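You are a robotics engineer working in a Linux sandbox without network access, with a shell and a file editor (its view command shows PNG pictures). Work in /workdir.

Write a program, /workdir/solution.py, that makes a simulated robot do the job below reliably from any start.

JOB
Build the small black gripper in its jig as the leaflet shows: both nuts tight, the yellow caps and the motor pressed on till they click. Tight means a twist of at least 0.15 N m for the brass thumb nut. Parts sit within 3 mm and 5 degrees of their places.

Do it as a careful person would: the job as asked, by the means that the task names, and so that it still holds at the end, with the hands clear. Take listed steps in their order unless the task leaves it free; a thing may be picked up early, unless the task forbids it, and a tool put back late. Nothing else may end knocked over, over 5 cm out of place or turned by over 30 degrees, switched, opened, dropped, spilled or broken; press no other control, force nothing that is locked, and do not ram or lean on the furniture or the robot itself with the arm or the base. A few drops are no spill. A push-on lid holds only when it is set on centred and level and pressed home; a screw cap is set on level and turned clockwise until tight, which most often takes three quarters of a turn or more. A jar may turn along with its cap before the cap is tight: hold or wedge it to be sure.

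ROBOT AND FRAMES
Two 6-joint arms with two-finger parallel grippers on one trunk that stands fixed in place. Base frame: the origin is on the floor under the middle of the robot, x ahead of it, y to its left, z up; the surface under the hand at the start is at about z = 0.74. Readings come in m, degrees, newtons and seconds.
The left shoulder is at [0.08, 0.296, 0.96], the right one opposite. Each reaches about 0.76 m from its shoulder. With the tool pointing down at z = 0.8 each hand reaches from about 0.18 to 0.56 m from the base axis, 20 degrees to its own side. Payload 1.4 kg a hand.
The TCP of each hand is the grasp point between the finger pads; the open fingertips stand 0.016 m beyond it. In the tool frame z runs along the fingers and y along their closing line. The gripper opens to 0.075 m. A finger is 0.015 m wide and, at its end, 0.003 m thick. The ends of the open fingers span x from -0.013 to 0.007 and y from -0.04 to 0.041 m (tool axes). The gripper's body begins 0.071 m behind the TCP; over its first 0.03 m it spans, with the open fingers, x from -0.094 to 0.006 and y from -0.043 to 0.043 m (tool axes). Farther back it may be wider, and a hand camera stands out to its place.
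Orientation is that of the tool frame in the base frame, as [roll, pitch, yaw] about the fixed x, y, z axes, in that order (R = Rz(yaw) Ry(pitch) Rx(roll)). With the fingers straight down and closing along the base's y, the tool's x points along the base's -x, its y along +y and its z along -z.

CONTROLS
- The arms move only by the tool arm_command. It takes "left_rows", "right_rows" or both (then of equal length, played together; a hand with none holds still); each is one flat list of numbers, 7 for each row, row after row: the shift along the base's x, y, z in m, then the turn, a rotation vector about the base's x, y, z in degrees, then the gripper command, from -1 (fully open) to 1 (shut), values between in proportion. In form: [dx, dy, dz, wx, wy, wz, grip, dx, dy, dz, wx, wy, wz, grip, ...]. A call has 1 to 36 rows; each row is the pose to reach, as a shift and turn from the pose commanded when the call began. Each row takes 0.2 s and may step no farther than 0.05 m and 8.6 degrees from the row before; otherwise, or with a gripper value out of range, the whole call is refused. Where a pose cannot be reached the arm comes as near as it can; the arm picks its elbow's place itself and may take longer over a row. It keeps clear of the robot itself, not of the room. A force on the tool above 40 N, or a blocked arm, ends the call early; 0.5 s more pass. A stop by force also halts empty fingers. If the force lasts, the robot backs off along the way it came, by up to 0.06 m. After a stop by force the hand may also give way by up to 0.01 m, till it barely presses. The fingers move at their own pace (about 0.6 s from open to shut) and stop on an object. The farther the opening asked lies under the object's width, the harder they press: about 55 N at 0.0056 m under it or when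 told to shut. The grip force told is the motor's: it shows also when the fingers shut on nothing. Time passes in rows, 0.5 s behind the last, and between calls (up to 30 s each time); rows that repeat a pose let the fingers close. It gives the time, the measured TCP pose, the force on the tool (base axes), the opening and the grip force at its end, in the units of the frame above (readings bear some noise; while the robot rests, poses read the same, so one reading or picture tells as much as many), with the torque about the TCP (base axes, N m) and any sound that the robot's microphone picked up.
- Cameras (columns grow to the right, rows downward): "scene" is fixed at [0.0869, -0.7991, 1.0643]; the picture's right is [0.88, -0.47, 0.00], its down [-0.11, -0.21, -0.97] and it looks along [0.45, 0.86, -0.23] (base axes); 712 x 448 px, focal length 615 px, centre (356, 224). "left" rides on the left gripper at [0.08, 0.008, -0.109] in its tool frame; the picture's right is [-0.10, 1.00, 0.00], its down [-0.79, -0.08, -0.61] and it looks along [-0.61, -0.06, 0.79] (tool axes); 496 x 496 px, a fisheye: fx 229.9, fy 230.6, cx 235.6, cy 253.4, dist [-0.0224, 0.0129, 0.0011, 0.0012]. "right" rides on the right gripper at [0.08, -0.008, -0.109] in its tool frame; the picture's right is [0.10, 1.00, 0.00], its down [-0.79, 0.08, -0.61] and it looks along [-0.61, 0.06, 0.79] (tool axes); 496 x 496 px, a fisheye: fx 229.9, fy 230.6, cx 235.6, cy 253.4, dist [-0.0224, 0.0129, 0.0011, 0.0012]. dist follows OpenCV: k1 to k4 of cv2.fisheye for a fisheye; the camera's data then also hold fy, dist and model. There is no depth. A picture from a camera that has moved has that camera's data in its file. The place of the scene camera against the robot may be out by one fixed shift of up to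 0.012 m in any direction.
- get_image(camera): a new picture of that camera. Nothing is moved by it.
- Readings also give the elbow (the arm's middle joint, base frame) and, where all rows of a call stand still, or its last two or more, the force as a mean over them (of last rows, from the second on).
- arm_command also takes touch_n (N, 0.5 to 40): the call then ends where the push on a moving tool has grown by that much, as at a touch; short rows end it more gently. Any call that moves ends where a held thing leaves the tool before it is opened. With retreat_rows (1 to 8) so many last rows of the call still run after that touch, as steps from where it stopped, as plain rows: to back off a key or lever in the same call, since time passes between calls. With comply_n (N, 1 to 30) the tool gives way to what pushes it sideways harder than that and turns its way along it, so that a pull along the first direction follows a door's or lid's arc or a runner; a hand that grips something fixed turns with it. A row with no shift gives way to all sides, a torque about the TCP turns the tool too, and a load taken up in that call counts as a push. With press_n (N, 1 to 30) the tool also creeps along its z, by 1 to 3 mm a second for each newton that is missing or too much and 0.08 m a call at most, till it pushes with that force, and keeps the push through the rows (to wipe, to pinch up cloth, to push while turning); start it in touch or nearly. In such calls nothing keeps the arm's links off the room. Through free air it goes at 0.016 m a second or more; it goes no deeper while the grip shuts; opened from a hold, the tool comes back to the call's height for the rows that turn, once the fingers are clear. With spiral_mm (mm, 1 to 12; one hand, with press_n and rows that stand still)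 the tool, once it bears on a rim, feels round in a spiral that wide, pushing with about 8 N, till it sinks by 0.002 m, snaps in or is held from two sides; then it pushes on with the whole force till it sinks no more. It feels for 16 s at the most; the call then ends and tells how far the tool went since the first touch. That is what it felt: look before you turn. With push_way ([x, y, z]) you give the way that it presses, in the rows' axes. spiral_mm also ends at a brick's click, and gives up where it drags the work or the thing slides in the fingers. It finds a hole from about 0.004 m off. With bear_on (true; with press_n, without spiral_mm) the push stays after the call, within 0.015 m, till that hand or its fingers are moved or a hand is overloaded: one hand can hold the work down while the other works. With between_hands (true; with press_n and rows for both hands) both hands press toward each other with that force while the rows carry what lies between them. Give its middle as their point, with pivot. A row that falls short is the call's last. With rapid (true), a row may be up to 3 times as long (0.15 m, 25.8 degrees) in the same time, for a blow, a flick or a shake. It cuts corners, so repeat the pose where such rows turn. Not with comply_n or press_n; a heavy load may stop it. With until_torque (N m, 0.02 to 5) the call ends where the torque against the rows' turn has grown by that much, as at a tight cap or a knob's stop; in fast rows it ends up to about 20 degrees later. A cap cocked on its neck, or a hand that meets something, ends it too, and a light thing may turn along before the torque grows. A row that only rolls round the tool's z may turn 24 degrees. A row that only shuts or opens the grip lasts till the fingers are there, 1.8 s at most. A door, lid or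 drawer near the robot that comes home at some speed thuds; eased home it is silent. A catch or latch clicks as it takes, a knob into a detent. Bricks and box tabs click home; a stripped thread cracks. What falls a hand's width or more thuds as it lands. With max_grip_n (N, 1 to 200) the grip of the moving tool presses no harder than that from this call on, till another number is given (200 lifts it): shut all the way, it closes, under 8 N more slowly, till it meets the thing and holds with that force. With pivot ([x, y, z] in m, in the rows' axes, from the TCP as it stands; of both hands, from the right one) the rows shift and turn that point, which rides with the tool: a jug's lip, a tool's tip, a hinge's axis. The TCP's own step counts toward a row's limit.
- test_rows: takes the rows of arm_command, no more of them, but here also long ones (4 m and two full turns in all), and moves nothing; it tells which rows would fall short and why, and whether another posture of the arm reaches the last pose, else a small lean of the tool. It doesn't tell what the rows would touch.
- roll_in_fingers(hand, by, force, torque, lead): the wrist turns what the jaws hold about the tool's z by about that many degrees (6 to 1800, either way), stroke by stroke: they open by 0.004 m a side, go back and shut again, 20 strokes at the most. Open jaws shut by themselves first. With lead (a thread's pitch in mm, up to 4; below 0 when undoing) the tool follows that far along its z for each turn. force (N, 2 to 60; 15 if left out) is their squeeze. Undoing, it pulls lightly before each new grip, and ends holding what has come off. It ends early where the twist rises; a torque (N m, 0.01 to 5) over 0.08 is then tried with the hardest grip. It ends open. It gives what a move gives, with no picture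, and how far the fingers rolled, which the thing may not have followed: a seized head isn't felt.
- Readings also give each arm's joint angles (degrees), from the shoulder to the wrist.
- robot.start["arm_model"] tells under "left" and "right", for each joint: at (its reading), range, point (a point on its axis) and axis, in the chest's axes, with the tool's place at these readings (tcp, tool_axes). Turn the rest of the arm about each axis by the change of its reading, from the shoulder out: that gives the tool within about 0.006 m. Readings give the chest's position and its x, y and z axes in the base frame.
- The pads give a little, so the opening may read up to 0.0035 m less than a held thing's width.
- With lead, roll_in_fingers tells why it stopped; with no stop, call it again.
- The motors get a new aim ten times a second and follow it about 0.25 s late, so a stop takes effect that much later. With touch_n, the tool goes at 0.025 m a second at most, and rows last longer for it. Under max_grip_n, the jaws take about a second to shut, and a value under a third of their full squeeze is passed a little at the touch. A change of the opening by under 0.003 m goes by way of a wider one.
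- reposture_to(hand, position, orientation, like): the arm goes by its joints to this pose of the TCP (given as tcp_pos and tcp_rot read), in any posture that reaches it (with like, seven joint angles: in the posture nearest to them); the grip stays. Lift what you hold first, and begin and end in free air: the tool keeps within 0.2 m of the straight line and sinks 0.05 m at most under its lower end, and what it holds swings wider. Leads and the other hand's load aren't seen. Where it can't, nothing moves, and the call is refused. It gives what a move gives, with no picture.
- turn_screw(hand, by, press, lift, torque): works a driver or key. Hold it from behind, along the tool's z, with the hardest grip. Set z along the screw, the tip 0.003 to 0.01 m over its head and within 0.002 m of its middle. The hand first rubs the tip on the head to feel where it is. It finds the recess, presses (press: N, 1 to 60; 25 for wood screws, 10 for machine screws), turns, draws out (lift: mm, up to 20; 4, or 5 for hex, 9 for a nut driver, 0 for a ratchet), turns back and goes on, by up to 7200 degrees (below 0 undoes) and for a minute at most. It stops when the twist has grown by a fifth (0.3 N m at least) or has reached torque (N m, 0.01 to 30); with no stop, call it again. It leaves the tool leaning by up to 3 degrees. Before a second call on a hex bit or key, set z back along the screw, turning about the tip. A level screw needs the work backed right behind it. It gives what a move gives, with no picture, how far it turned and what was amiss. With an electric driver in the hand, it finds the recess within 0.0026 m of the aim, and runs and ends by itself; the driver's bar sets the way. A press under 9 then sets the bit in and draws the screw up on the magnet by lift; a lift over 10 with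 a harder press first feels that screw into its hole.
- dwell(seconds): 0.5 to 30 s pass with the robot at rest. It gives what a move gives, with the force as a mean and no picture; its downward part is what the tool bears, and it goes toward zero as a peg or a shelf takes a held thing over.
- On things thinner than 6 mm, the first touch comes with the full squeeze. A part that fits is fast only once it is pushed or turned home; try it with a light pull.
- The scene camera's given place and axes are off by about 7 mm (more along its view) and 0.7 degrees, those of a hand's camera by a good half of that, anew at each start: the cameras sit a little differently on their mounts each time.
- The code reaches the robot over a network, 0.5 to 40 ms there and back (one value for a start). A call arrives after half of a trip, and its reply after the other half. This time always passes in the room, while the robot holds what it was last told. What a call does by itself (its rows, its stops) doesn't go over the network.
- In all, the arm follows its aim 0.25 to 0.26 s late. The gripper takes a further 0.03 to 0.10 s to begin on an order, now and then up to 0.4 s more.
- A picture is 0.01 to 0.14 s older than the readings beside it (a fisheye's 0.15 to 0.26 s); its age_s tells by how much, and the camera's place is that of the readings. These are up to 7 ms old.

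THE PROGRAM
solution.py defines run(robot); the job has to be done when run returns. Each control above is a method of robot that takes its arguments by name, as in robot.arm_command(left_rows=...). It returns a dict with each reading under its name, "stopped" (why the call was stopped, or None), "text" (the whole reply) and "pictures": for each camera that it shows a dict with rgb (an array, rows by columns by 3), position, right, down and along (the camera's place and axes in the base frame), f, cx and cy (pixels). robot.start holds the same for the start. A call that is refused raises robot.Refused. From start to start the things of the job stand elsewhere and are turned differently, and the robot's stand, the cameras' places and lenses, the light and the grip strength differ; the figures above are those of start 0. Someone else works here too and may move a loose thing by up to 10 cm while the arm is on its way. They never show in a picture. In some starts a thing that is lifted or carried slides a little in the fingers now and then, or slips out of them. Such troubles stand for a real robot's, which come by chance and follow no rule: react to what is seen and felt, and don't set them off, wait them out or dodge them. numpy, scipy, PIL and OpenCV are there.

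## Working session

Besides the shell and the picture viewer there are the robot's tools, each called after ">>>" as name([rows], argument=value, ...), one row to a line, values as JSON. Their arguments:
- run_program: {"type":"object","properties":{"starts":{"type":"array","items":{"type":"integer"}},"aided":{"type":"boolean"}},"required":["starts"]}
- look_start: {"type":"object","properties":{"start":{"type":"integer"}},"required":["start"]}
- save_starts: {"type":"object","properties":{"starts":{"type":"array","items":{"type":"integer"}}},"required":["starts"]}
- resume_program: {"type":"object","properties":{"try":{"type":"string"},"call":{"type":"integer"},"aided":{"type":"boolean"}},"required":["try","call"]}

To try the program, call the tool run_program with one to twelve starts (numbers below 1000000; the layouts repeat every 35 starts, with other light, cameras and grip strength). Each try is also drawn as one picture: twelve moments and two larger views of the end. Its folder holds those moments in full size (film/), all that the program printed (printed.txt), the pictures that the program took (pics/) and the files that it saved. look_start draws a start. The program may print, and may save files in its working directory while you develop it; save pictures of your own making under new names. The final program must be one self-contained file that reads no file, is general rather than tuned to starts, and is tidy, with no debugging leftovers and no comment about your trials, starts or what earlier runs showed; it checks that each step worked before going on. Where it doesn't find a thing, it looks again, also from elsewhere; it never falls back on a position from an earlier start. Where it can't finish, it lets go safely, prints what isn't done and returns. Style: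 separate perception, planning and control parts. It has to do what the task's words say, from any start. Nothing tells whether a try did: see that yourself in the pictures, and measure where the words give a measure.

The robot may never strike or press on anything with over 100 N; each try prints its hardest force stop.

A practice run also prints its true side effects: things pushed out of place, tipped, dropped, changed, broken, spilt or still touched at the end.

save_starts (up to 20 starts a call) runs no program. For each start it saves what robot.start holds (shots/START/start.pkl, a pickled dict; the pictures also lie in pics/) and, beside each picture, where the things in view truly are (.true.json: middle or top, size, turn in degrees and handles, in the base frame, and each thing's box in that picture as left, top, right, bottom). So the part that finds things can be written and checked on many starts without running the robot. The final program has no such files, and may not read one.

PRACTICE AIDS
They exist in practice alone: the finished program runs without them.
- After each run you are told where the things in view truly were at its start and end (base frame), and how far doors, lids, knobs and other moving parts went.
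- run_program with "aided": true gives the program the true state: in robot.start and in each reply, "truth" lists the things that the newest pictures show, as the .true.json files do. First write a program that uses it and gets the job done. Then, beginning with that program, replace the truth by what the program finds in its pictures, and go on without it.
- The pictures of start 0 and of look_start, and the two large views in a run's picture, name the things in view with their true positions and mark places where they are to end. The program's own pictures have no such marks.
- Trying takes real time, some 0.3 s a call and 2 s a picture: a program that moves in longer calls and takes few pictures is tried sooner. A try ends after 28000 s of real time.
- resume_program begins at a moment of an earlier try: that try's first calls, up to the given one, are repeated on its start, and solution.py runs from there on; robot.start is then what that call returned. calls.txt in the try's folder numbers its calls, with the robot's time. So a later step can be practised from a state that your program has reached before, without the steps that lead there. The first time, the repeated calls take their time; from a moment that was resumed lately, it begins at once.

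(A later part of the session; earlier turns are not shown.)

```bash
cd /workdir && cat src/c_arm.py src/d_vision.py src/e_calibrate.py
```

```text
SHOULDER_OUT, UPPER_ARM, WRIST = 0.02, 0.264, 0.074
FOREARM, FLANGE = np.array([-0.06, 0, 0.245]), np.array([0.044, 0, 0.1663])
JOINT_STIFFNESS = np.array([80, 80, 80, 10, 10, 10])
JOINT_RANGES = np.array([(-140, 140), (-85, 115), (20, 170), (-86, 86), (-86, 86), (-116, 116)]) * DEG


def tool_rotation(heading, tilt, roll=0.0):
    """The fingers point down, leaning by tilt towards the heading; the camera trails behind."""
    return rot_z(heading) @ rot_x(roll) @ rot_y(np.pi - tilt)


class Arm:
    """The kinematics of one arm, with the errors of its joints and of its camera's mount.

    The errors are: six joint offsets, six for the mount, the sag of three joints under the
    arm's weight, the lean of its stand, and the play of the joints.
    """

    ERROR_SPREAD = np.r_[np.array([0.8, 0.8, 0.8, 3, 3, 3]) * DEG, 4.5 * MM, 3 * MM, 4.5 * MM, [0.4 * DEG] * 3,
                         [0.8 * DEG] * 3, 0.3 * DEG, 1.0 * DEG, np.array([0.12] + [0.05] * 5) * DEG]

    def __init__(self, hand, chest):
        side = OUTWARD[hand]
        self.hand, self.base = hand, np.asarray(chest) + (0.0603, 0.3 * side, 0)
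        self.drawn_mount = pose((0.0802, 0.008 * side, -0.1095),
                                rot_z(5.58 * DEG * side) @ rot_y(-37.76 * DEG) @ rot_z(np.pi / 2))
        self.errors = np.zeros(len(self.ERROR_SPREAD))

    def forward(self, joints):
        """The tool's pose for an arm without errors, which is how the robot reckons."""
        turn, position = rot_z(joints[0]), self.base
        for link, angle in zip(((SHOULDER_OUT, 0, 0), (0, 0, UPPER_ARM), FOREARM), joints[1:4]):
            position, turn = position + turn @ link, turn @ rot_y(angle)
        position, turn = position + turn[:, 2] * WRIST, turn @ rot_x(joints[4]) @ rot_z(joints[5])
        return pose(position + turn @ FLANGE, turn)

    def backward(self, poses):
        """The inverse of forward, for any number of poses; not a number where out of reach."""
        wrist = poses[..., :3, 3] - poses[..., :3, :3] @ FLANGE - self.base
        swing = np.arctan2(wrist[..., 1], wrist[..., 0])
        cos, sin = np.cos(swing)[..., None], np.sin(swing)[..., None]
        ahead, aside = cos * poses[..., 0, :3] + sin * poses[..., 1, :3], cos * poses[..., 1, :3] - sin * poses[..., 0, :3]
        pitch = np.arctan2(ahead[..., 2], poses[..., 2, 2]) % (2 * np.pi)
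        out = length(wrist[..., :2]) - SHOULDER_OUT - WRIST * np.sin(pitch)
        up = wrist[..., 2] - WRIST * np.cos(pitch)
        forearm = length(FOREARM)
        fold = (out ** 2 + up ** 2 - UPPER_ARM ** 2 - forearm ** 2) / (2 * UPPER_ARM * forearm)
        bend = np.arccos(np.where(abs(fold) <= 1, fold, np.nan))
        shoulder = np.arctan2(out, up) - np.arctan2(forearm * np.sin(bend), UPPER_ARM + forearm * np.cos(bend))
        elbow = bend - np.arctan2(FOREARM[0], FOREARM[2])
        return np.stack([swing, shoulder, elbow, pitch - shoulder - elbow, np.arcsin(np.clip(-aside[..., 2], -1, 1)),
                         np.arctan2(aside[..., 0], aside[..., 1])], -1)

    def deviation(self, joints, errors):
        """How far the links stand off what the motors read."""
        levers = np.sin(np.cumsum(joints[..., 1:4], -1) - (0, 0.24, 0)) * (0.75, 0.48, 0.17)
        loads = np.cumsum(levers[..., ::-1], -1)[..., ::-1] * (1, 2, 6)
        deviation = np.zeros(joints.shape) + errors[:6]
        deviation[..., 1:4] += errors[12:15] * (loads - (0.9, 1.0, 0.3))
        return deviation

    def tool(self, joints, trend=0.0, errors=None):
        """The tool's true pose; trend is the way that each joint last turned."""
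        errors = self.errors if errors is None else errors
        return self.lean(errors) @ self.forward(joints + self.deviation(joints, errors) - trend * errors[17:])

    def lean(self, errors):
        return pose(self.base, rot_x(errors[15]) @ rot_y(errors[16])) @ pose(-self.base)

    def mount(self, errors=None):
        return nudged(self.drawn_mount, (self.errors if errors is None else errors)[6:12])

    def joints_for(self, poses):
        """The motor angles that bring the tool truly to the poses."""
        joints = self.backward(inverse(self.lean(self.errors)) @ poses)
        return joints - self.deviation(joints - self.errors[:6], self.errors)

    def leeway(self, poses):
        """How far the tightest joint stays from its end at the poses; negative if out of reach."""
        joints = self.joints_for(poses)
        return np.nan_to_num(np.minimum(joints - JOINT_RANGES[:, 0], JOINT_RANGES[:, 1] - joints).min(-1), nan=-1.0)

    def strain(self, joints, point, forces):
        """How far beyond their angles the soft joints have to aim to push with the forces at the point."""
        riding = apply(inverse(self.tool(joints)), point)
        levers = np.array([apply(self.tool(joints + step), riding) - point for step in np.eye(6) * 1e-4]) * 1e4
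        return np.asarray(forces) @ levers.T / JOINT_STIFFNESS

    def bearing(self, point):
        return np.arctan2(point[1] - self.base[1], point[0] - self.base[0])

    def station(self, bearing, reach, height, tilt):
        """A pose that faces away from the shoulder, at a height above the table."""
        x, y, _ = self.base + rot_z(bearing) @ (reach, 0, 0)
        return pose((x, y, TABLE + height), tool_rotation(bearing, tilt))


# ======================================================================================
# Perception: fitting the models to the pictures
# ======================================================================================


def sample(image, pixels):
    """The image's values at sub-pixel places, given as an array of shape (rows, columns, 2)."""
    return cv2.remap(image, pixels.astype(np.float32), None, cv2.INTER_LINEAR)


class View:
    """One picture of a hand's camera, with the fisheye's model and the state of the arm."""

    FIELD = 246.0
    USEFUL_ROWS = 400

    def __init__(self, picture, arm, joints, trend, opening):
        self.rgb = np.asarray(picture["rgb"])
        self.focal = np.array([picture["f"], picture["fy"]])
        self.centre = np.array([picture["cx"], picture["cy"]])
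        self.distortion = np.r_[np.asarray(picture["dist"])[::-1], 1.0]
        self.gain = 140.0 / max(np.percentile(self.rgb[20:230:2, 100:380:2, 1], 75), 70)
        self.arm, self.joints, self.trend, self.opening = arm, joints, trend, opening
        self.camera = self.reckoned_camera()

    def reckoned_camera(self, errors=None):
        return self.arm.tool(self.joints, self.trend, errors) @ self.arm.mount(errors)

    def own_hand(self, margin=1.5 * MM):
        """The hand that carries the camera, as a blocker."""
        return hand_hulls(round(self.opening / MM), margin), inverse(self.arm.mount())

    def pixels_of(self, points):
        return self.project(apply(inverse(self.camera), points))

    def free_pixels(self):
        """A mask of the pixels that show the room rather than the hand or the lens's rim."""
        grid = np.dstack(np.meshgrid(*[np.arange(1.5, len(self.rgb), 4)] * 2))
        hand, mount = hand_hulls(round(self.opening / MM), 4 * MM), self.arm.mount()
        hidden = hand.hides(apply(mount, self.rays(grid.reshape(-1, 2))), mount[:3, 3]).reshape(grid.shape[:2])
        return cv2.resize((self.shows(grid) & ~hidden).astype(np.uint8), self.rgb.shape[:2])

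    def project(self, points):
        """Pixels of points that are given in the camera's frame."""
        off_axis = length(points[..., :2]) + 1e-12
        angle = np.arctan2(off_axis, points[..., 2])
        scale = angle * np.polyval(self.distortion, angle ** 2) / off_axis
        return self.centre + self.focal * scale[..., None] * points[..., :2]

    def rays(self, pixels):
        plane = (np.asarray(pixels, float) - self.centre) / self.focal
        angle = bent = length(plane)
        for _ in range(4):
            angle = bent / np.polyval(self.distortion, angle ** 2)
        return np.concatenate([unit(plane) * np.sin(angle)[..., None], np.cos(angle)[..., None]], -1)

    def shows(self, pixels):
        inside = (pixels > 4).all(-1) & (pixels < (self.rgb.shape[1] - 5, self.USEFUL_ROWS - 5)).all(-1)
        return inside & (length(pixels - self.centre) < self.FIELD)

    def edge_strength(self, pixels, normals, materials, blur):
        """How well the picture at pixels (edges x trials x 2) looks like each edge."""
        across, down = gradients(self, blur)
        normals = normals.astype(np.float32)[:, None]
        fall = -(sample(across, pixels) * normals[..., :1] + sample(down, pixels) * normals[..., 1:])
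        colours = np.array(list(EDGE_COLOURS.values()), np.float32)[materials]
        strength = np.einsum("nkc,nc->nk", fall, colours)
        metal = materials == METAL
        if metal.any():
            red, green, blue = np.moveaxis(fall[metal], -1, 0)
            strength[metal] = np.hypot(0.5 * red + 0.5 * green, 2.0 * blue - 1.4 * red)
        return np.maximum(strength, 0)


@functools.lru_cache(maxsize=7)
def gradients(view, blur):
    smooth = cv2.GaussianBlur(view.rgb[:view.USEFUL_ROWS].astype(np.float32), (0, 0), blur)
    scale = view.gain * np.hypot(blur, 0.9) / 8
    return [cv2.Sobel(smooth, -1, *order, scale=scale) for order in ((1, 0), (0, 1))]


class Sighting:
    """The edges of one thing in one view. pose_of(x) is the thing's pose in the camera's frame."""

    def __init__(self, view, shape, pose_of, blockers=(), unknowns=slice(None)):
        self.view, self.shape, self.pose_of = view, shape, pose_of
        self.blockers, self.unknowns = blockers, unknowns
        self.support, self.count = 0.0, 0

    def choose_edges(self, x):
        """Keeps the edges that are in sight; blockers are (thing, pose in the camera's frame)."""
        seen = self.pose_of(x)
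        edges = self.shape.edges_from(inverse(seen)[:3, 3])
        edges = edges[self.view.shows(self.view.project(apply(seen, edges.points)))]
        for blocker, place in self.blockers:
            into = inverse(place)
            edges = edges[~blocker.hides(apply(into @ seen, edges.points), into[:3, 3])]
        self.edges, self.count = edges, len(edges)
        self.pixels = self.project(x)
        along = self.view.project(apply(seen, edges.points + MM * edges.tangents)) - self.pixels
        outward = self.view.project(apply(seen, edges.points + MM * edges.outward)) - self.pixels
        normals = unit(along[:, ::-1] * (1, -1))
        self.normals = normals * np.where(np.sum(normals * outward, 1) < 0, -1, 1)[:, None]
        self.share = np.clip(length(along) / 2, 0.05, 1.0)

    def project(self, x):
        return self.view.project(apply(self.pose_of(x), self.edges.points))

    def slopes(self, x, scales):
        """How far each edge point moves in the picture for one unit of each unknown."""
        slopes = np.zeros(self.pixels.shape + (len(x),))
        slopes[..., self.unknowns] = np.stack([self.project(x + 1e-3 * step) - self.pixels
                                               for step in np.diag(scales)[self.unknowns]], -1) * 1e3
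        return slopes

    def find_candidates(self, reach):
        """The three strongest edges of the picture along each edge point's normal."""
        offsets = np.arange(-reach, reach + 0.1, 0.5)
        places = self.pixels[:, None] + offsets[:, None] * self.normals[:, None]
        profile = self.view.edge_strength(places, self.normals, self.edges.materials, 0.6)
        before, at, after = profile[:, :-4], profile[:, 2:-2], profile[:, 4:]
        peaks = np.where((at >= profile[:, 1:-3]) & (at > profile[:, 3:-1]), at, 0)
        exact = offsets[2:-2] + np.clip(0.5 * (after - before) / np.maximum(2 * at - before - after, 1e-3), -0.6, 0.6)
        best = np.argsort(-peaks, 1)[:, :3]
        self.found = np.take_along_axis(exact, best, 1)
        self.quality = clearness(np.take_along_axis(peaks, best, 1))

    def pull(self, moved, width):
        """For edge points moved so far: the way left to the picture's edge, and its weight."""
        gaps = self.found - moved[:, None]
        liking = self.quality * np.exp(-0.5 * (gaps / width) ** 2)
        total = liking.sum(1) + 1e-9
        self.support = np.average(liking.max(1), weights=self.share)
        weights = self.share * self.quality[np.arange(len(gaps)), liking.argmax(1)]
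        return (liking * gaps).sum(1) / total, weights * total / (total + 0.15)


def clearness(strength):
    return strength ** 2 / (strength ** 2 + 5.0 ** 2)


def mean_support(sightings):
    return np.average([sighting.support for sighting in sightings], weights=[sighting.count + 1e-6 for sighting in sightings])


def align(sightings, spread, start=None, reaches=(6, 3)):
    """Finds the unknowns x for which the models' edges lie on the pictures' edges.

    spread tells how far from zero each unknown is expected. Returns x and the information
    matrix that the pictures give about it.
    """
    spread = np.asarray(spread, float)
    x = np.zeros(len(spread)) if start is None else np.array(start, float)
    information = np.zeros((len(x), len(x)))
    for reach in reaches:
        for sighting in sightings:
            sighting.choose_edges(x)
        used = [sighting for sighting in sightings if sighting.count >= 6]
        slopes = [np.einsum("nck,nc->nk", sighting.slopes(x, spread), sighting.normals) for sighting in used]
        for sighting in used:
            sighting.find_candidates(reach + 1)
        step = np.zeros(len(x))
        for width in np.geomspace(reach / 2.5, max(0.7, reach / 6), 8):
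            information, gradient = np.zeros_like(information), -(x / spread + step)
            for sighting, slope in zip(used, slopes):
                gaps, weights = sighting.pull(slope @ step, width)
                weighted = slope.T * weights / width ** 2
                information += weighted @ slope
                gradient += weighted @ gaps
            step += np.linalg.solve(information + np.eye(len(x)), gradient)
        x += step * spread
    return x, information / np.outer(spread, spread)


def sweep(sightings, start, steps, blur=1.2, most=130, penalties=0.0):
    """Tries all the given steps from start. Returns the best unknowns and their score."""
    scores, total = np.zeros(len(steps)), 1e-9
    for sighting in sightings:
        sighting.choose_edges(start)
        if sighting.count < 6:
            continue
        some = np.random.default_rng(0).permutation(sighting.count)[:most]
        slopes = sighting.slopes(start, np.full(len(start), 0.01))[some] * 100
        for batch in (slice(first, first + 4000) for first in range(0, len(steps), 4000)):
            places = sighting.pixels[some, None] + np.swapaxes(slopes @ steps[batch].T, 1, 2)
            strength = sighting.view.edge_strength(places, sighting.normals[some], sighting.edges.materials[some], blur)
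            scores[batch] += sighting.share[some] @ (strength / (strength + 8.0))
        total += sighting.share[some].sum()
    best = np.argmax(scores / total - penalties)
    return start + steps[best], scores[best] / total


def lattice(*axes):
    """All combinations of steps; each axis is (half range, pitch), or None to stay."""
    ranges = [[0.0] if axis is None else axis[1] * np.arange(-round(axis[0] / axis[1]), round(axis[0] / axis[1]) + 1)
              for axis in axes]
    return np.array(list(itertools.product(*ranges)))


# ======================================================================================
# Perception: the jig, and the arms' errors measured against it
# ======================================================================================

ARM_SCATTER = np.r_[[0.6 * MM] * 3, [0.15 * DEG] * 3]


class Grid:
    """Square cells over the table; rows run along the base's x and columns along its y."""

    def __init__(self, low, high, cell):
        self.low, self.cell = np.asarray(low, float), cell
        self.axes = [np.arange(start, end, cell) for start, end in zip(low, high)]
        self.shape = tuple(len(axis) for axis in self.axes)

    def places(self):
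        return np.dstack(np.meshgrid(*self.axes, indexing="ij"))

    def points(self, height):
        return np.dstack([self.places, np.full(self.shape, TABLE + height)])

    def cells(self, points):
        cells = np.clip(np.round((points[..., :2] - self.low) / self.cell).astype(int), 0, np.array(self.shape) - 1)
        return cells[..., 0], cells[..., 1]


def jig_pattern(yaw, cell):
    """The jig from above: where it is green, and where its white plate shows."""
    patch = Grid((-0.14, -0.14), (0.1401, 0.1401), cell)
    heights = JIG.shape.height_at(patch.points(0) @ rot_z(yaw))
    return cv2.GaussianBlur(np.dstack([heights > MM, heights > -MM]).astype(np.float32), (0, 0), 1.2)


def spot_jig(view):
    """The jig's rough pose in the view's camera, found by its colours."""
    grid = Grid((0.15, -0.45), (0.9, 0.45), 4 * MM)
    pixels = view.pixels_of(grid.points(JIG_PLATE))
    red, green, blue = np.moveaxis(np.log(sample(view.rgb, pixels) + 12.0), -1, 0)
    seen = sample(view.free_pixels(), pixels) > 0
    if seen.mean() < 0.1:
        return None
    greenness, paleness = (shade - np.median(shade[seen]) for shade in (green - red, blue))
    colours = np.dstack([(greenness > 0.4) & (abs(blue - green + 0.2) < 0.22), (paleness > 0.25) | (greenness > 0.4)])
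    colours = (colours & seen[..., None]).astype(np.float32)
    matches = []
    for yaw in np.arange(0, 360, 10) * DEG:
        pattern = jig_pattern(yaw, grid.cell)
        pattern = (pattern - pattern.mean((0, 1))) * np.float32([4, 1])
        _, score, _, (column, row) = cv2.minMaxLoc(cv2.matchTemplate(colours, pattern, cv2.TM_CCORR))
        matches.append((score, *(grid.places[row, column] + 0.14), yaw))
    _, x, y, yaw = max(matches)
    return inverse(view.camera) @ flat_pose(x, y, TABLE + JIG_PLATE, yaw)


def measure_jig(view, guess, rough):
    """The jig's pose in the camera and the information about it, or None if it does not fit."""
    sighting = Sighting(view, JIG.shape, lambda x: guess @ nudged(np.eye(4), x), [view.own_hand(4 * MM)])
    span = 12 * MM if rough else 8 * MM
    steps = lattice((span, 2 * MM), (span, 2 * MM), (span, span), None, None, (4 * DEG, 2 * DEG) if rough else None)
    start, _ = sweep([sighting], np.zeros(6), steps, 2.0 if rough else 1.2)
    x, information = align([sighting], [15 * MM] * 3 + [4 * DEG] * 3, start, (12, 8, 5, 3) if rough else (5, 3))
    if sighting.count < 200 or sighting.support < 0.5:
        return None
    return view, sighting.pose_of(x), information


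def measure_mount(arm, views):
    """Finds how the camera sits on the hand from the open fingers' outline; returns its covariance."""
    fingers, spread = OpenFingers(), arm.ERROR_SPREAD[6:12]
    sightings = [Sighting(view, fingers, lambda x: inverse(nudged(arm.drawn_mount, x))) for view in views]
    start, _ = sweep(sightings, np.zeros(6), lattice(*[(12 * MM, 2 * MM)] * 3, None, None, None), 2.0)
    arm.errors[6:12], information = align(sightings, spread, start, (8, 5, 3))
    return np.linalg.inv(information / len(views) + np.diag(spread ** -2)) + np.diag((spread / 8) ** 2)


def whitener(covariance):
    return np.linalg.inv(np.linalg.cholesky(covariance))


def fit_arm_errors(arms, mounts, measurements, jig):
    """Fits both arms' errors and the jig's place to the measurements; returns the jig's pose."""
    size = len(Arm.ERROR_SPREAD)
    spread = np.r_[0.05, 0.05, 10 * DEG, Arm.ERROR_SPREAD, Arm.ERROR_SPREAD]
    columns = {hand: np.r_[:3, 3 + i * size:3 + (i + 1) * size] for i, hand in enumerate(HANDS)}

    def misfit(view, seen, values, shift=np.zeros(6)):
        place = nudged(jig, np.r_[values[:2], 0, 0, 0, values[2]])
        return difference(inverse(seen) @ inverse(nudged(view.reckoned_camera(values[3:]), shift)) @ place, np.eye(4))

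    x = np.r_[0, 0, 0, arms["left"].errors, arms["right"].errors]
    for tolerance in (100, 30, 10, 5, 5):
        normal, gradient = np.eye(len(x)), -x / spread
        for hand, (mount, covariance) in mounts.items():
            own = columns[hand][9:15]
            slopes = whitener(covariance) * spread[own]
            normal[np.ix_(own, own)] += slopes.T @ slopes
            gradient[own] += slopes.T @ whitener(covariance) @ (mount - x[own])
        for view, seen, information in measurements:
            own = columns[view.arm.hand]
            gap = misfit(view, seen, x[own])
            slopes = np.array([misfit(view, seen, x[own] + step) - gap for step in np.diag(spread[own] / 100)]).T * 100
            scatter = np.array([misfit(view, seen, x[own], step) - gap for step in np.diag(ARM_SCATTER)]).T
            weights = whitener(8 * np.linalg.inv(information) + scatter @ scatter.T)
            weights /= np.hypot(1, length(weights @ gap) / tolerance)
            normal[np.ix_(own, own)] += (weights @ slopes).T @ weights @ slopes
            gradient[own] -= (weights @ slopes).T @ weights @ gap
        x += spread * np.linalg.solve(normal, gradient)
    for hand, arm in arms.items():
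        arm.errors = x[columns[hand][3:]]
    return nudged(jig, np.r_[x[:2], 0, 0, 0, x[2]])


def calibrate(arms, views, jig=None):
    """Finds the jig and the arms' errors from the views. Returns None if the jig is not seen."""
    mounts = {}
    for hand, arm in arms.items():
        covariance = measure_mount(arm, [view for view in views if view.arm is arm][-6:])
        mounts[hand] = arm.errors[6:12].copy(), covariance
    for rough in (True, False) if jig is None else (False,):
        measurements = []
        for view in views:
            view.camera = view.reckoned_camera()
            guess = spot_jig(view) if rough else inverse(view.camera) @ jig
            measurements += [] if guess is None else filter(None, [measure_jig(view, guess, rough)])
        if len({view.arm.hand for view, _, _ in measurements}) < 2:
            return None
        if rough:
            places = np.array([view.camera @ seen for view, seen, _ in measurements])
            typical = min(places, key=lambda place: abs(places - place).sum())
            jig = flat_pose(*typical[:2, 3], TABLE + JIG_PLATE, yaw_of(typical))
        jig = fit_arm_errors(arms, mounts, measurements, jig)
    for view in views:
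        view.camera = view.reckoned_camera()
    return jig
```

```bash
cd /workdir && cat src/f_detect.py src/g_bench.py src/h_terrain.py
```

```text
# ======================================================================================
# Perception: finding the loose parts on the table
# ======================================================================================

# Colours against the table's, as logarithms: brightness, red over green, blue over green.
# Each range has the lowest and the highest values that count in full; brass may glint.
TONES = {
    "black": [((-2.5, -0.35, 0.05), (-0.55, -0.03, 0.5))],
    "steel": [((-0.3, -0.3, 0.16), (0.9, -0.09, 0.5))],
    "brass": [((-0.6, -0.12, -0.35), (0.6, 0.12, -0.125)), ((0.25, -0.15, -0.2), (0.8, -0.05, -0.03))],
    "white": [((0.0, -0.3, 0.15), (0.9, -0.09, 0.5))],
    "yellow": [((-0.3, -0.12, -1.8), (0.6, 0.1, -0.42))],
    "red": [((-2.0, 0.3, -0.05), (-0.3, 1.5, 0.5))],
    "blue": [((-1.2, -1.2, 0.55), (0.1, -0.33, 1.5))],
}
TONE_SOFTNESS = np.array([0.22, 0.08, 0.09], np.float32)


class TopView:
    """Several views laid flat on the table, in colours that are relative to the table's own."""

    def __init__(self, views, grid, height=5 * MM):
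        self.views, self.grid = views, grid
        points = grid.points(height)
        tones, weights = np.zeros(grid.shape + (3,), np.float32), np.zeros(grid.shape, np.float32)
        for view in views:
            pixels = view.pixels_of(points)
            rays = view.camera[:3, 3] - points
            weight = sample(view.free_pixels(), pixels) * (rays[..., 2] / np.sum(rays ** 2, -1)) ** 8
            tones += weight[..., None] * sample(table_tones(view), pixels)
            weights += weight
        self.tones = tones / np.maximum(weights, 1)[..., None]

    def evidence(self, tone):
        gaps = [(np.maximum(low - self.tones, self.tones - high) / TONE_SOFTNESS).max(-1) for low, high in np.float32(TONES[tone])]
        return np.clip(1 - np.min(gaps, 0), 0, 1)

    def candidates(self, kind, most):
        """The poses where the kind's outline best matches its colour, as (match, pose)."""
        evidence, peaks = self.evidence(kind.tone), []
        for yaw, pattern in outline_patterns(kind, self.grid.cell):
            match = cv2.filter2D(evidence, -1, pattern, borderType=cv2.BORDER_CONSTANT)
            tops = (match > 0.25) & (match == cv2.dilate(match, np.ones((9, 9))))
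            peaks += [(value, *place, yaw) for value, place in zip(match[tops], self.grid.places[tops])]
        chosen = []
        for value, x, y, yaw in sorted(peaks, reverse=True):
            if len(chosen) < most and not any(np.hypot(x - other[1], y - other[2]) < 15 * MM
                                              and abs(wrapped(yaw - other[3], kind.period or 1)) < 50 * DEG for other in chosen):
                chosen.append((value, x, y, yaw))
        return [(value, flat_pose(x, y, TABLE, yaw) @ pose(-kind.shape.middle * (1, 1, 0))) for value, x, y, yaw in chosen]


@functools.lru_cache(maxsize=3)
def table_tones(view):
    """The picture in tones that are zero on the bare table."""
    red, green, blue = np.moveaxis(np.log(view.rgb + np.float32(12)), -1, 0)
    tones = np.dstack([green, red - green, blue - green])
    coarse = cv2.resize(tones, None, fx=0.25, fy=0.25, interpolation=cv2.INTER_AREA)
    wood = (view.free_pixels()[2::4, 2::4] > 0) & (coarse[..., 1] - coarse[..., 2] > 0.36)
    table = np.zeros_like(coarse) + np.median(coarse[wood] if wood.any() else coarse.reshape(-1, 3), 0)
    for tolerance in ((0.5, 0.07, 0.09), (0.25, 0.05, 0.06)):
        wood = (length((coarse - table) / tolerance) < 1).astype(np.float32)
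        share = cv2.GaussianBlur(wood, (0, 0), 6)[..., None] + 0.02
        table += cv2.GaussianBlur((coarse - table) * wood[..., None], (0, 0), 6) / share
    return tones - cv2.resize(table, tones.shape[:2])


@functools.lru_cache(maxsize=None)
def outline_patterns(kind, cell):
    """Weights that are positive on the part as seen from above and negative around it, for each turn."""
    reach = cell * np.ceil((kind.shape.radius + 7 * MM) / cell)
    patch = Grid((-reach, -reach), (reach + cell / 2, reach + cell / 2), cell)
    patterns = []
    for yaw in np.linspace(0, kind.period, max(1, round(kind.period * kind.shape.radius / (6 * MM))), endpoint=False):
        inside = kind.shape.height_at(patch.points(0) @ rot_z(yaw) + kind.shape.middle) > 0
        gap = ndimage.distance_transform_edt(~inside) * cell
        around = (gap > 2.5 * MM) & (gap < 7 * MM)
        patterns.append((yaw, np.float32(inside / inside.sum() - around / around.sum())))
    return patterns


def nearest_views(views, point, most):
    def sees(view):
        hand, place = view.own_hand(4 * MM)
        into = inverse(view.camera @ place)
        return view.shows(view.pixels_of(point)) and not hand.hides(apply(into, [point]), apply(into, view.camera[:3, 3]))[0]

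    return sorted(filter(sees, views), key=lambda view: length(view.camera[:3, 3] - point))[:most]


def fit_upright(kind, guess, views, span=5 * MM, depth=2 * MM, scatter=1.0):
    """The pose of an upright part near the guess, and how well its edges are borne out."""
    def sighting(view, i):
        return Sighting(view, kind.shape, lambda x: inverse(view.camera) @ nudged(guess, np.r_[x[:3] + x[i:i + 3], 0, 0, x[3]]),
                        [view.own_hand()])

    sightings = [sighting(view, 4 + 3 * i) for i, view in enumerate(views)]
    turn = min(kind.period / 2, 0.8 * span / kind.shape.radius)
    steps = lattice((span, span / 4), (span, span / 4), None, (turn, turn / 3) if turn else None)
    start, _ = sweep(sightings, np.zeros(4 + 3 * len(views)), np.pad(steps, ((0, 0), (0, 3 * len(views)))))
    x, _ = align(sightings, [span, span, depth, turn + 1e-6] + [scatter * ARM_SCATTER[0]] * 3 * len(views), start, (4, 3))
    return nudged(guess, np.r_[x[:3], 0, 0, x[3]]), mean_support(sightings)


def find_parts(views, grid, wanted, taken):
    """Finds upright parts. wanted maps kinds to their number, and taken lists things that are known."""
    flat, found = TopView(views, grid), []
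    for kind, count in wanted.items():
        top_view = flat if kind.shown_at < 15 * MM else TopView(views, grid, kind.shown_at)
        for match, guess in top_view.candidates(kind, 2 * count + 3 if kind.period > np.pi else count + 3):
            closest = nearest_views(views, apply(guess, kind.shape.middle), 3)
            if closest and not any(thing.overlaps(Thing(kind, guess)) for thing in taken):
                place, support = fit_upright(kind, guess, closest, scatter=2.0)
                found.append(Thing(kind, place, match * support))
    chosen = []
    for part in sorted(found, key=lambda part: -part.score):
        if part.score > 0.15 and sum(other.kind is part.kind for other in chosen) < wanted[part.kind] \
                and not any(other.overlaps(part) for other in chosen):
            chosen.append(part)
    return chosen


def bare_table(view, points):
    """For each point: 1 if the view shows bare table behind it, -1 if something else, 0 if nothing."""
    tones = table_tones(view)
    other = length(np.dstack([tones[..., 0] + 0.1, tones[..., 1:]]) / (0.6, 0.08, 0.09)) > 1
    other = cv2.dilate(cv2.medianBlur(other.astype(np.uint8), 3), np.ones((3, 3)))
    verdicts = view.free_pixels() * (1 - 2 * other.astype(np.float32))
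    return np.array([sample(verdicts, view.pixels_of(layer)) for layer in points]).round().astype(np.int8)


def survey_surroundings(views, grid, things):
    """Where the table is, and the heights of all on it that is not among the things.

    Space is free where some view shows bare table through it. Thin shiny things escape that
    test, so the middle of every broad patch counts as tall. A leaflet is a ramp.
    """
    layers = [grid.points(level) for level in np.arange(0, 0.1, 0.01)]
    free, solid = np.zeros((2, len(layers)) + grid.shape, bool)
    for view in views:
        verdicts = bare_table(view, layers)
        free, solid = free | (verdicts > 0), solid | (verdicts < 0)
    beyond_front = np.maximum.accumulate(free[0].mean(1) > 0.3)
    within_left = np.maximum.accumulate(free[0].mean(0)[::-1] > 0.3)[::-1]
    table = ndimage.binary_erosion(np.outer(beyond_front, within_left), iterations=3, border_value=1)
    known = np.zeros(grid.shape, bool)
    for thing in things:
        known[grid.cells(apply(thing.place, thing.kind.shape.sole))] = True
    unknown = table & solid[0] & ~free[0] & ~ndimage.binary_dilation(known, iterations=2)
    unknown = ndimage.binary_opening(ndimage.binary_closing(unknown), np.ones((2, 2)))
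    heights = np.logical_and.accumulate(~free, 0).sum(0) * 0.01 * unknown
    broad = ndimage.distance_transform_edt(unknown) * grid.cell > 0.021
    heights[ndimage.binary_dilation(broad) | (heights > 0.095)] = 0.2
    blobs, count = ndimage.label(unknown)
    for blob in (blobs == number for number in range(1, count + 1)):
        if blob.sum() * grid.cell ** 2 > 0.02:
            ramp = (np.cumsum(blob, 0) - 1) * grid.cell / np.tan(LEAFLET_LEAN)
            heights[blob] = ndimage.maximum_filter1d(ramp, 9, 1)[blob] + 3 * MM
    return table, heights


# ======================================================================================
# Perception: the work in the jig, and the part in the hand
# ======================================================================================

UNITS = np.r_[[MM] * 3, [DEG] * 3]
CAMERA_SPREAD = np.array([1.5, 1.5, 1.5, 0.3, 0.3, 0.3]) * UNITS
PLAY_IN_JIG = np.array([0.5, 0.5, 0.01, 0.01, 0.01, 0.8]) * UNITS


class Freedom:
    """How far a thing may be from where it is thought: six spreads about a pivot's axes."""

    def __init__(self, thing, spread, pivot=None):
        self.thing, self.spread = thing, np.asarray(spread)
        self.pivot = pose(thing.middle) if pivot is None else pivot
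        self.from_pivot = inverse(self.pivot) @ thing.place

    def place(self, step):
        return self.pivot @ nudged(np.eye(4), step) @ self.from_pivot

    def trials(self):
        """Steps that cover the likely poses, on those axes that move the thing's edges noticeably."""
        pitches = MM / np.r_[1, 1, 1, [length(apply(self.from_pivot, self.thing.kind.shape.points)).max()] * 3]
        return lattice(*[(2.5 * spread, max(pitch, spread / 3)) if spread > 0.8 * pitch else None
                         for spread, pitch in zip(self.spread, pitches)])


def blockers_in(view, things):
    return [view.own_hand()] + [(thing.kind.shape, inverse(view.camera) @ thing.place) for thing in things]


def fit_thing(view, freedom, others=()):
    """The thing as the view shows it, scored by its edges. The others may hide some of it."""
    into, trials = inverse(view.camera), freedom.trials()
    sighting = Sighting(view, freedom.thing.kind.shape, lambda x: into @ freedom.place(x), blockers_in(view, others))
    start, _ = sweep([sighting], np.zeros(6), trials, penalties=0.004 * length(trials / freedom.spread) ** 2)
    x, _ = align([sighting], freedom.spread, start, (4, 3))
    DEBUG(fit=(view, [sighting], x))
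    return Thing(freedom.thing.kind, freedom.place(x), sighting.support)


def fit_seated(view, kind, seat, others):
    """A part that has been let go at its seat. Returns it as seen, and whether it sits right."""
    snug, free = (fit_thing(view, Freedom(Thing(kind, seat), np.array(spread) * UNITS, seat), others)
                  for spread in ([0.4, 0.4, 0.7, 0.5, 0.5, 1.5], [2, 2, 1.5, 0.5, 0.5, 5 if kind.period else 0.01]))
    turned = abs(wrapped(yaw_of(free.place) - yaw_of(seat), kind.period or 1e-3)) > 4 * DEG and free.score > snug.score - 0.02
    return free, snug.score > max(0.28, free.score - 0.12) and not turned


def fit_work(view, jig, bases, others):
    """Corrects the view's camera against the jig. Returns the bases, fitted within their play."""
    freedoms = [Freedom(base, PLAY_IN_JIG) for base in bases]
    things, camera = {jig, *bases, *others}, view.camera

    def sighting(i, thing):
        def pose_of(x):
            return inverse(nudged(camera, x[:6])) @ (freedoms[i - 1].place(x[6 * i:6 * i + 6]) if i else jig.place)

        return Sighting(view, thing.kind.shape, pose_of, blockers_in(view, things - {thing}), np.unique(np.r_[:6, 6 * i:6 * i + 6]))

    sightings = [sighting(i, thing) for i, thing in enumerate([jig] + bases)]
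    spread = np.concatenate([CAMERA_SPREAD] + [PLAY_IN_JIG] * len(bases))
    x, _ = align(sightings[:1], spread, None, (6,))
    x, _ = align(sightings, spread, x, (4, 3))
    DEBUG(fit=(view, sightings, x))
    view.camera = nudged(camera, x[:6])
    return [Thing(base.kind, view.camera @ seen.pose_of(x), seen.support) for base, seen in zip(bases, sightings[1:])]


# ======================================================================================
# Planning: what stands in a hand's way
# ======================================================================================

FINGER_TIP = np.array([(FINGER_FRONT, 0, 16 * MM), (-4 * MM, 0, 16 * MM)])
PAD_POINT = np.array([1.5 * MM, 0, 12 * MM])


@functools.lru_cache(maxsize=None)
def hand_points(opening_mm):
    """Points on the fingers, and with some room to spare on the gripper's body and its camera."""
    points = []
    for z in np.array([16, 14, 12, 9, 6, 2, -2, -7, -12, -19, -27, -37, -48]) * MM:
        back, inner, outer = (np.interp(-z, -FINGER_SECTIONS[:, 0], FINGER_SECTIONS[:, i]) for i in (1, 2, 3))
        across = [side * (opening_mm * MM / 2 + y) for side in (-1, 1) for y in (inner, outer)]
        points += itertools.product(np.linspace(back, FINGER_FRONT, min(8, int(2 + (FINGER_FRONT - back) / (5 * MM)))), across, [z])
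    points += itertools.product(np.linspace(-0.1, 0.014, 5), np.linspace(-0.068, 0.068, 9), [-0.05])
    points += itertools.product((-0.1, 0.014), np.linspace(-0.068, 0.068, 9), [-0.072, -0.095])
    points += itertools.product((-0.085, -0.044, -0.003), (-0.04, 0, 0.04), np.linspace(-0.25, -0.12, 6))
    points += itertools.product((0.04, 0.062, 0.08, 0.098), (-0.026, 0, 0.026), (-0.125, -0.097))
    return np.array(points, np.float32)


class Terrain:
    """The heights of all that is on the table in millimetres, widened by several margins."""

    GRID = Grid((0.1, -0.8), (0.95, 0.8), MM)
    COARSE = Grid((0.102, -0.798), (0.95, 0.8), 5 * MM)
    MARGINS = (1, 3, 5)

    def __init__(self, surroundings, things):
        heights = np.clip(surroundings / MM, 0, 255).astype(np.uint8)
        self.heights = cv2.resize(heights, self.GRID.shape[::-1], interpolation=cv2.INTER_NEAREST)
        x, y = self.GRID.axes
        self.heights[np.ix_(x < PEDESTAL_FRONT, abs(y) < PEDESTAL_SIDE)] = PEDESTAL_HEIGHT / MM
        for thing in things:
            points = apply(thing.place, thing.kind.shape.roof)
            np.maximum.at(self.heights, self.GRID.cells(points), np.clip((points[:, 2] - TABLE) / MM, 1, 255).astype(np.uint8))
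        self.layers = [cv2.dilate(self.heights, cv2.getStructuringElement(cv2.MORPH_ELLIPSE, (2 * margin + 1,) * 2))
                       for margin in self.MARGINS]

    def clearance(self, tools, points):
        """For each pose of the tool, how many of the margins its points keep; 0 is a collision."""
        places = points @ np.float32(np.swapaxes(tools[:, :3, :3], 1, 2)) + np.float32(tools[:, None, :3, 3])
        cells, heights = self.GRID.cells(places), np.maximum((places[..., 2] - TABLE) / MM, 0) + 0.5
        return sum((layer[cells] <= heights).all(1).astype(int) for layer in self.layers)

    def room(self, table):
        """For each coarse cell, how far it is to the next thing or to the table's edge."""
        taken = cv2.dilate(self.heights, np.ones((5, 5)))[2::5, 2::5] > 0
        return ndimage.distance_transform_edt(table & ~taken) * self.COARSE.cell


def limb_points(arm, tool):
    """A rough cloud of points on the hand and the forearm."""
    swing, shoulder, elbow, wrist, *_ = arm.backward(tool)
    upper = arm.base + rot_z(swing) @ (SHOULDER_OUT + UPPER_ARM * np.sin(shoulder), 0, UPPER_ARM * np.cos(shoulder))
    lower = apply(tool, -FLANGE)
    middle = lower - rot_z(swing) @ rot_y(shoulder + elbow + wrist) @ (0, 0, WRIST)
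    spine = np.vstack([np.linspace(upper, middle, 7), lower, apply(tool, (-0.044, 0, -0.13))])
    return np.vstack([apply(tool, hand_points(70)[::3]), (spine[:, None] + 0.045 * np.r_[np.eye(3), -np.eye(3)]).reshape(-1, 3)])
```

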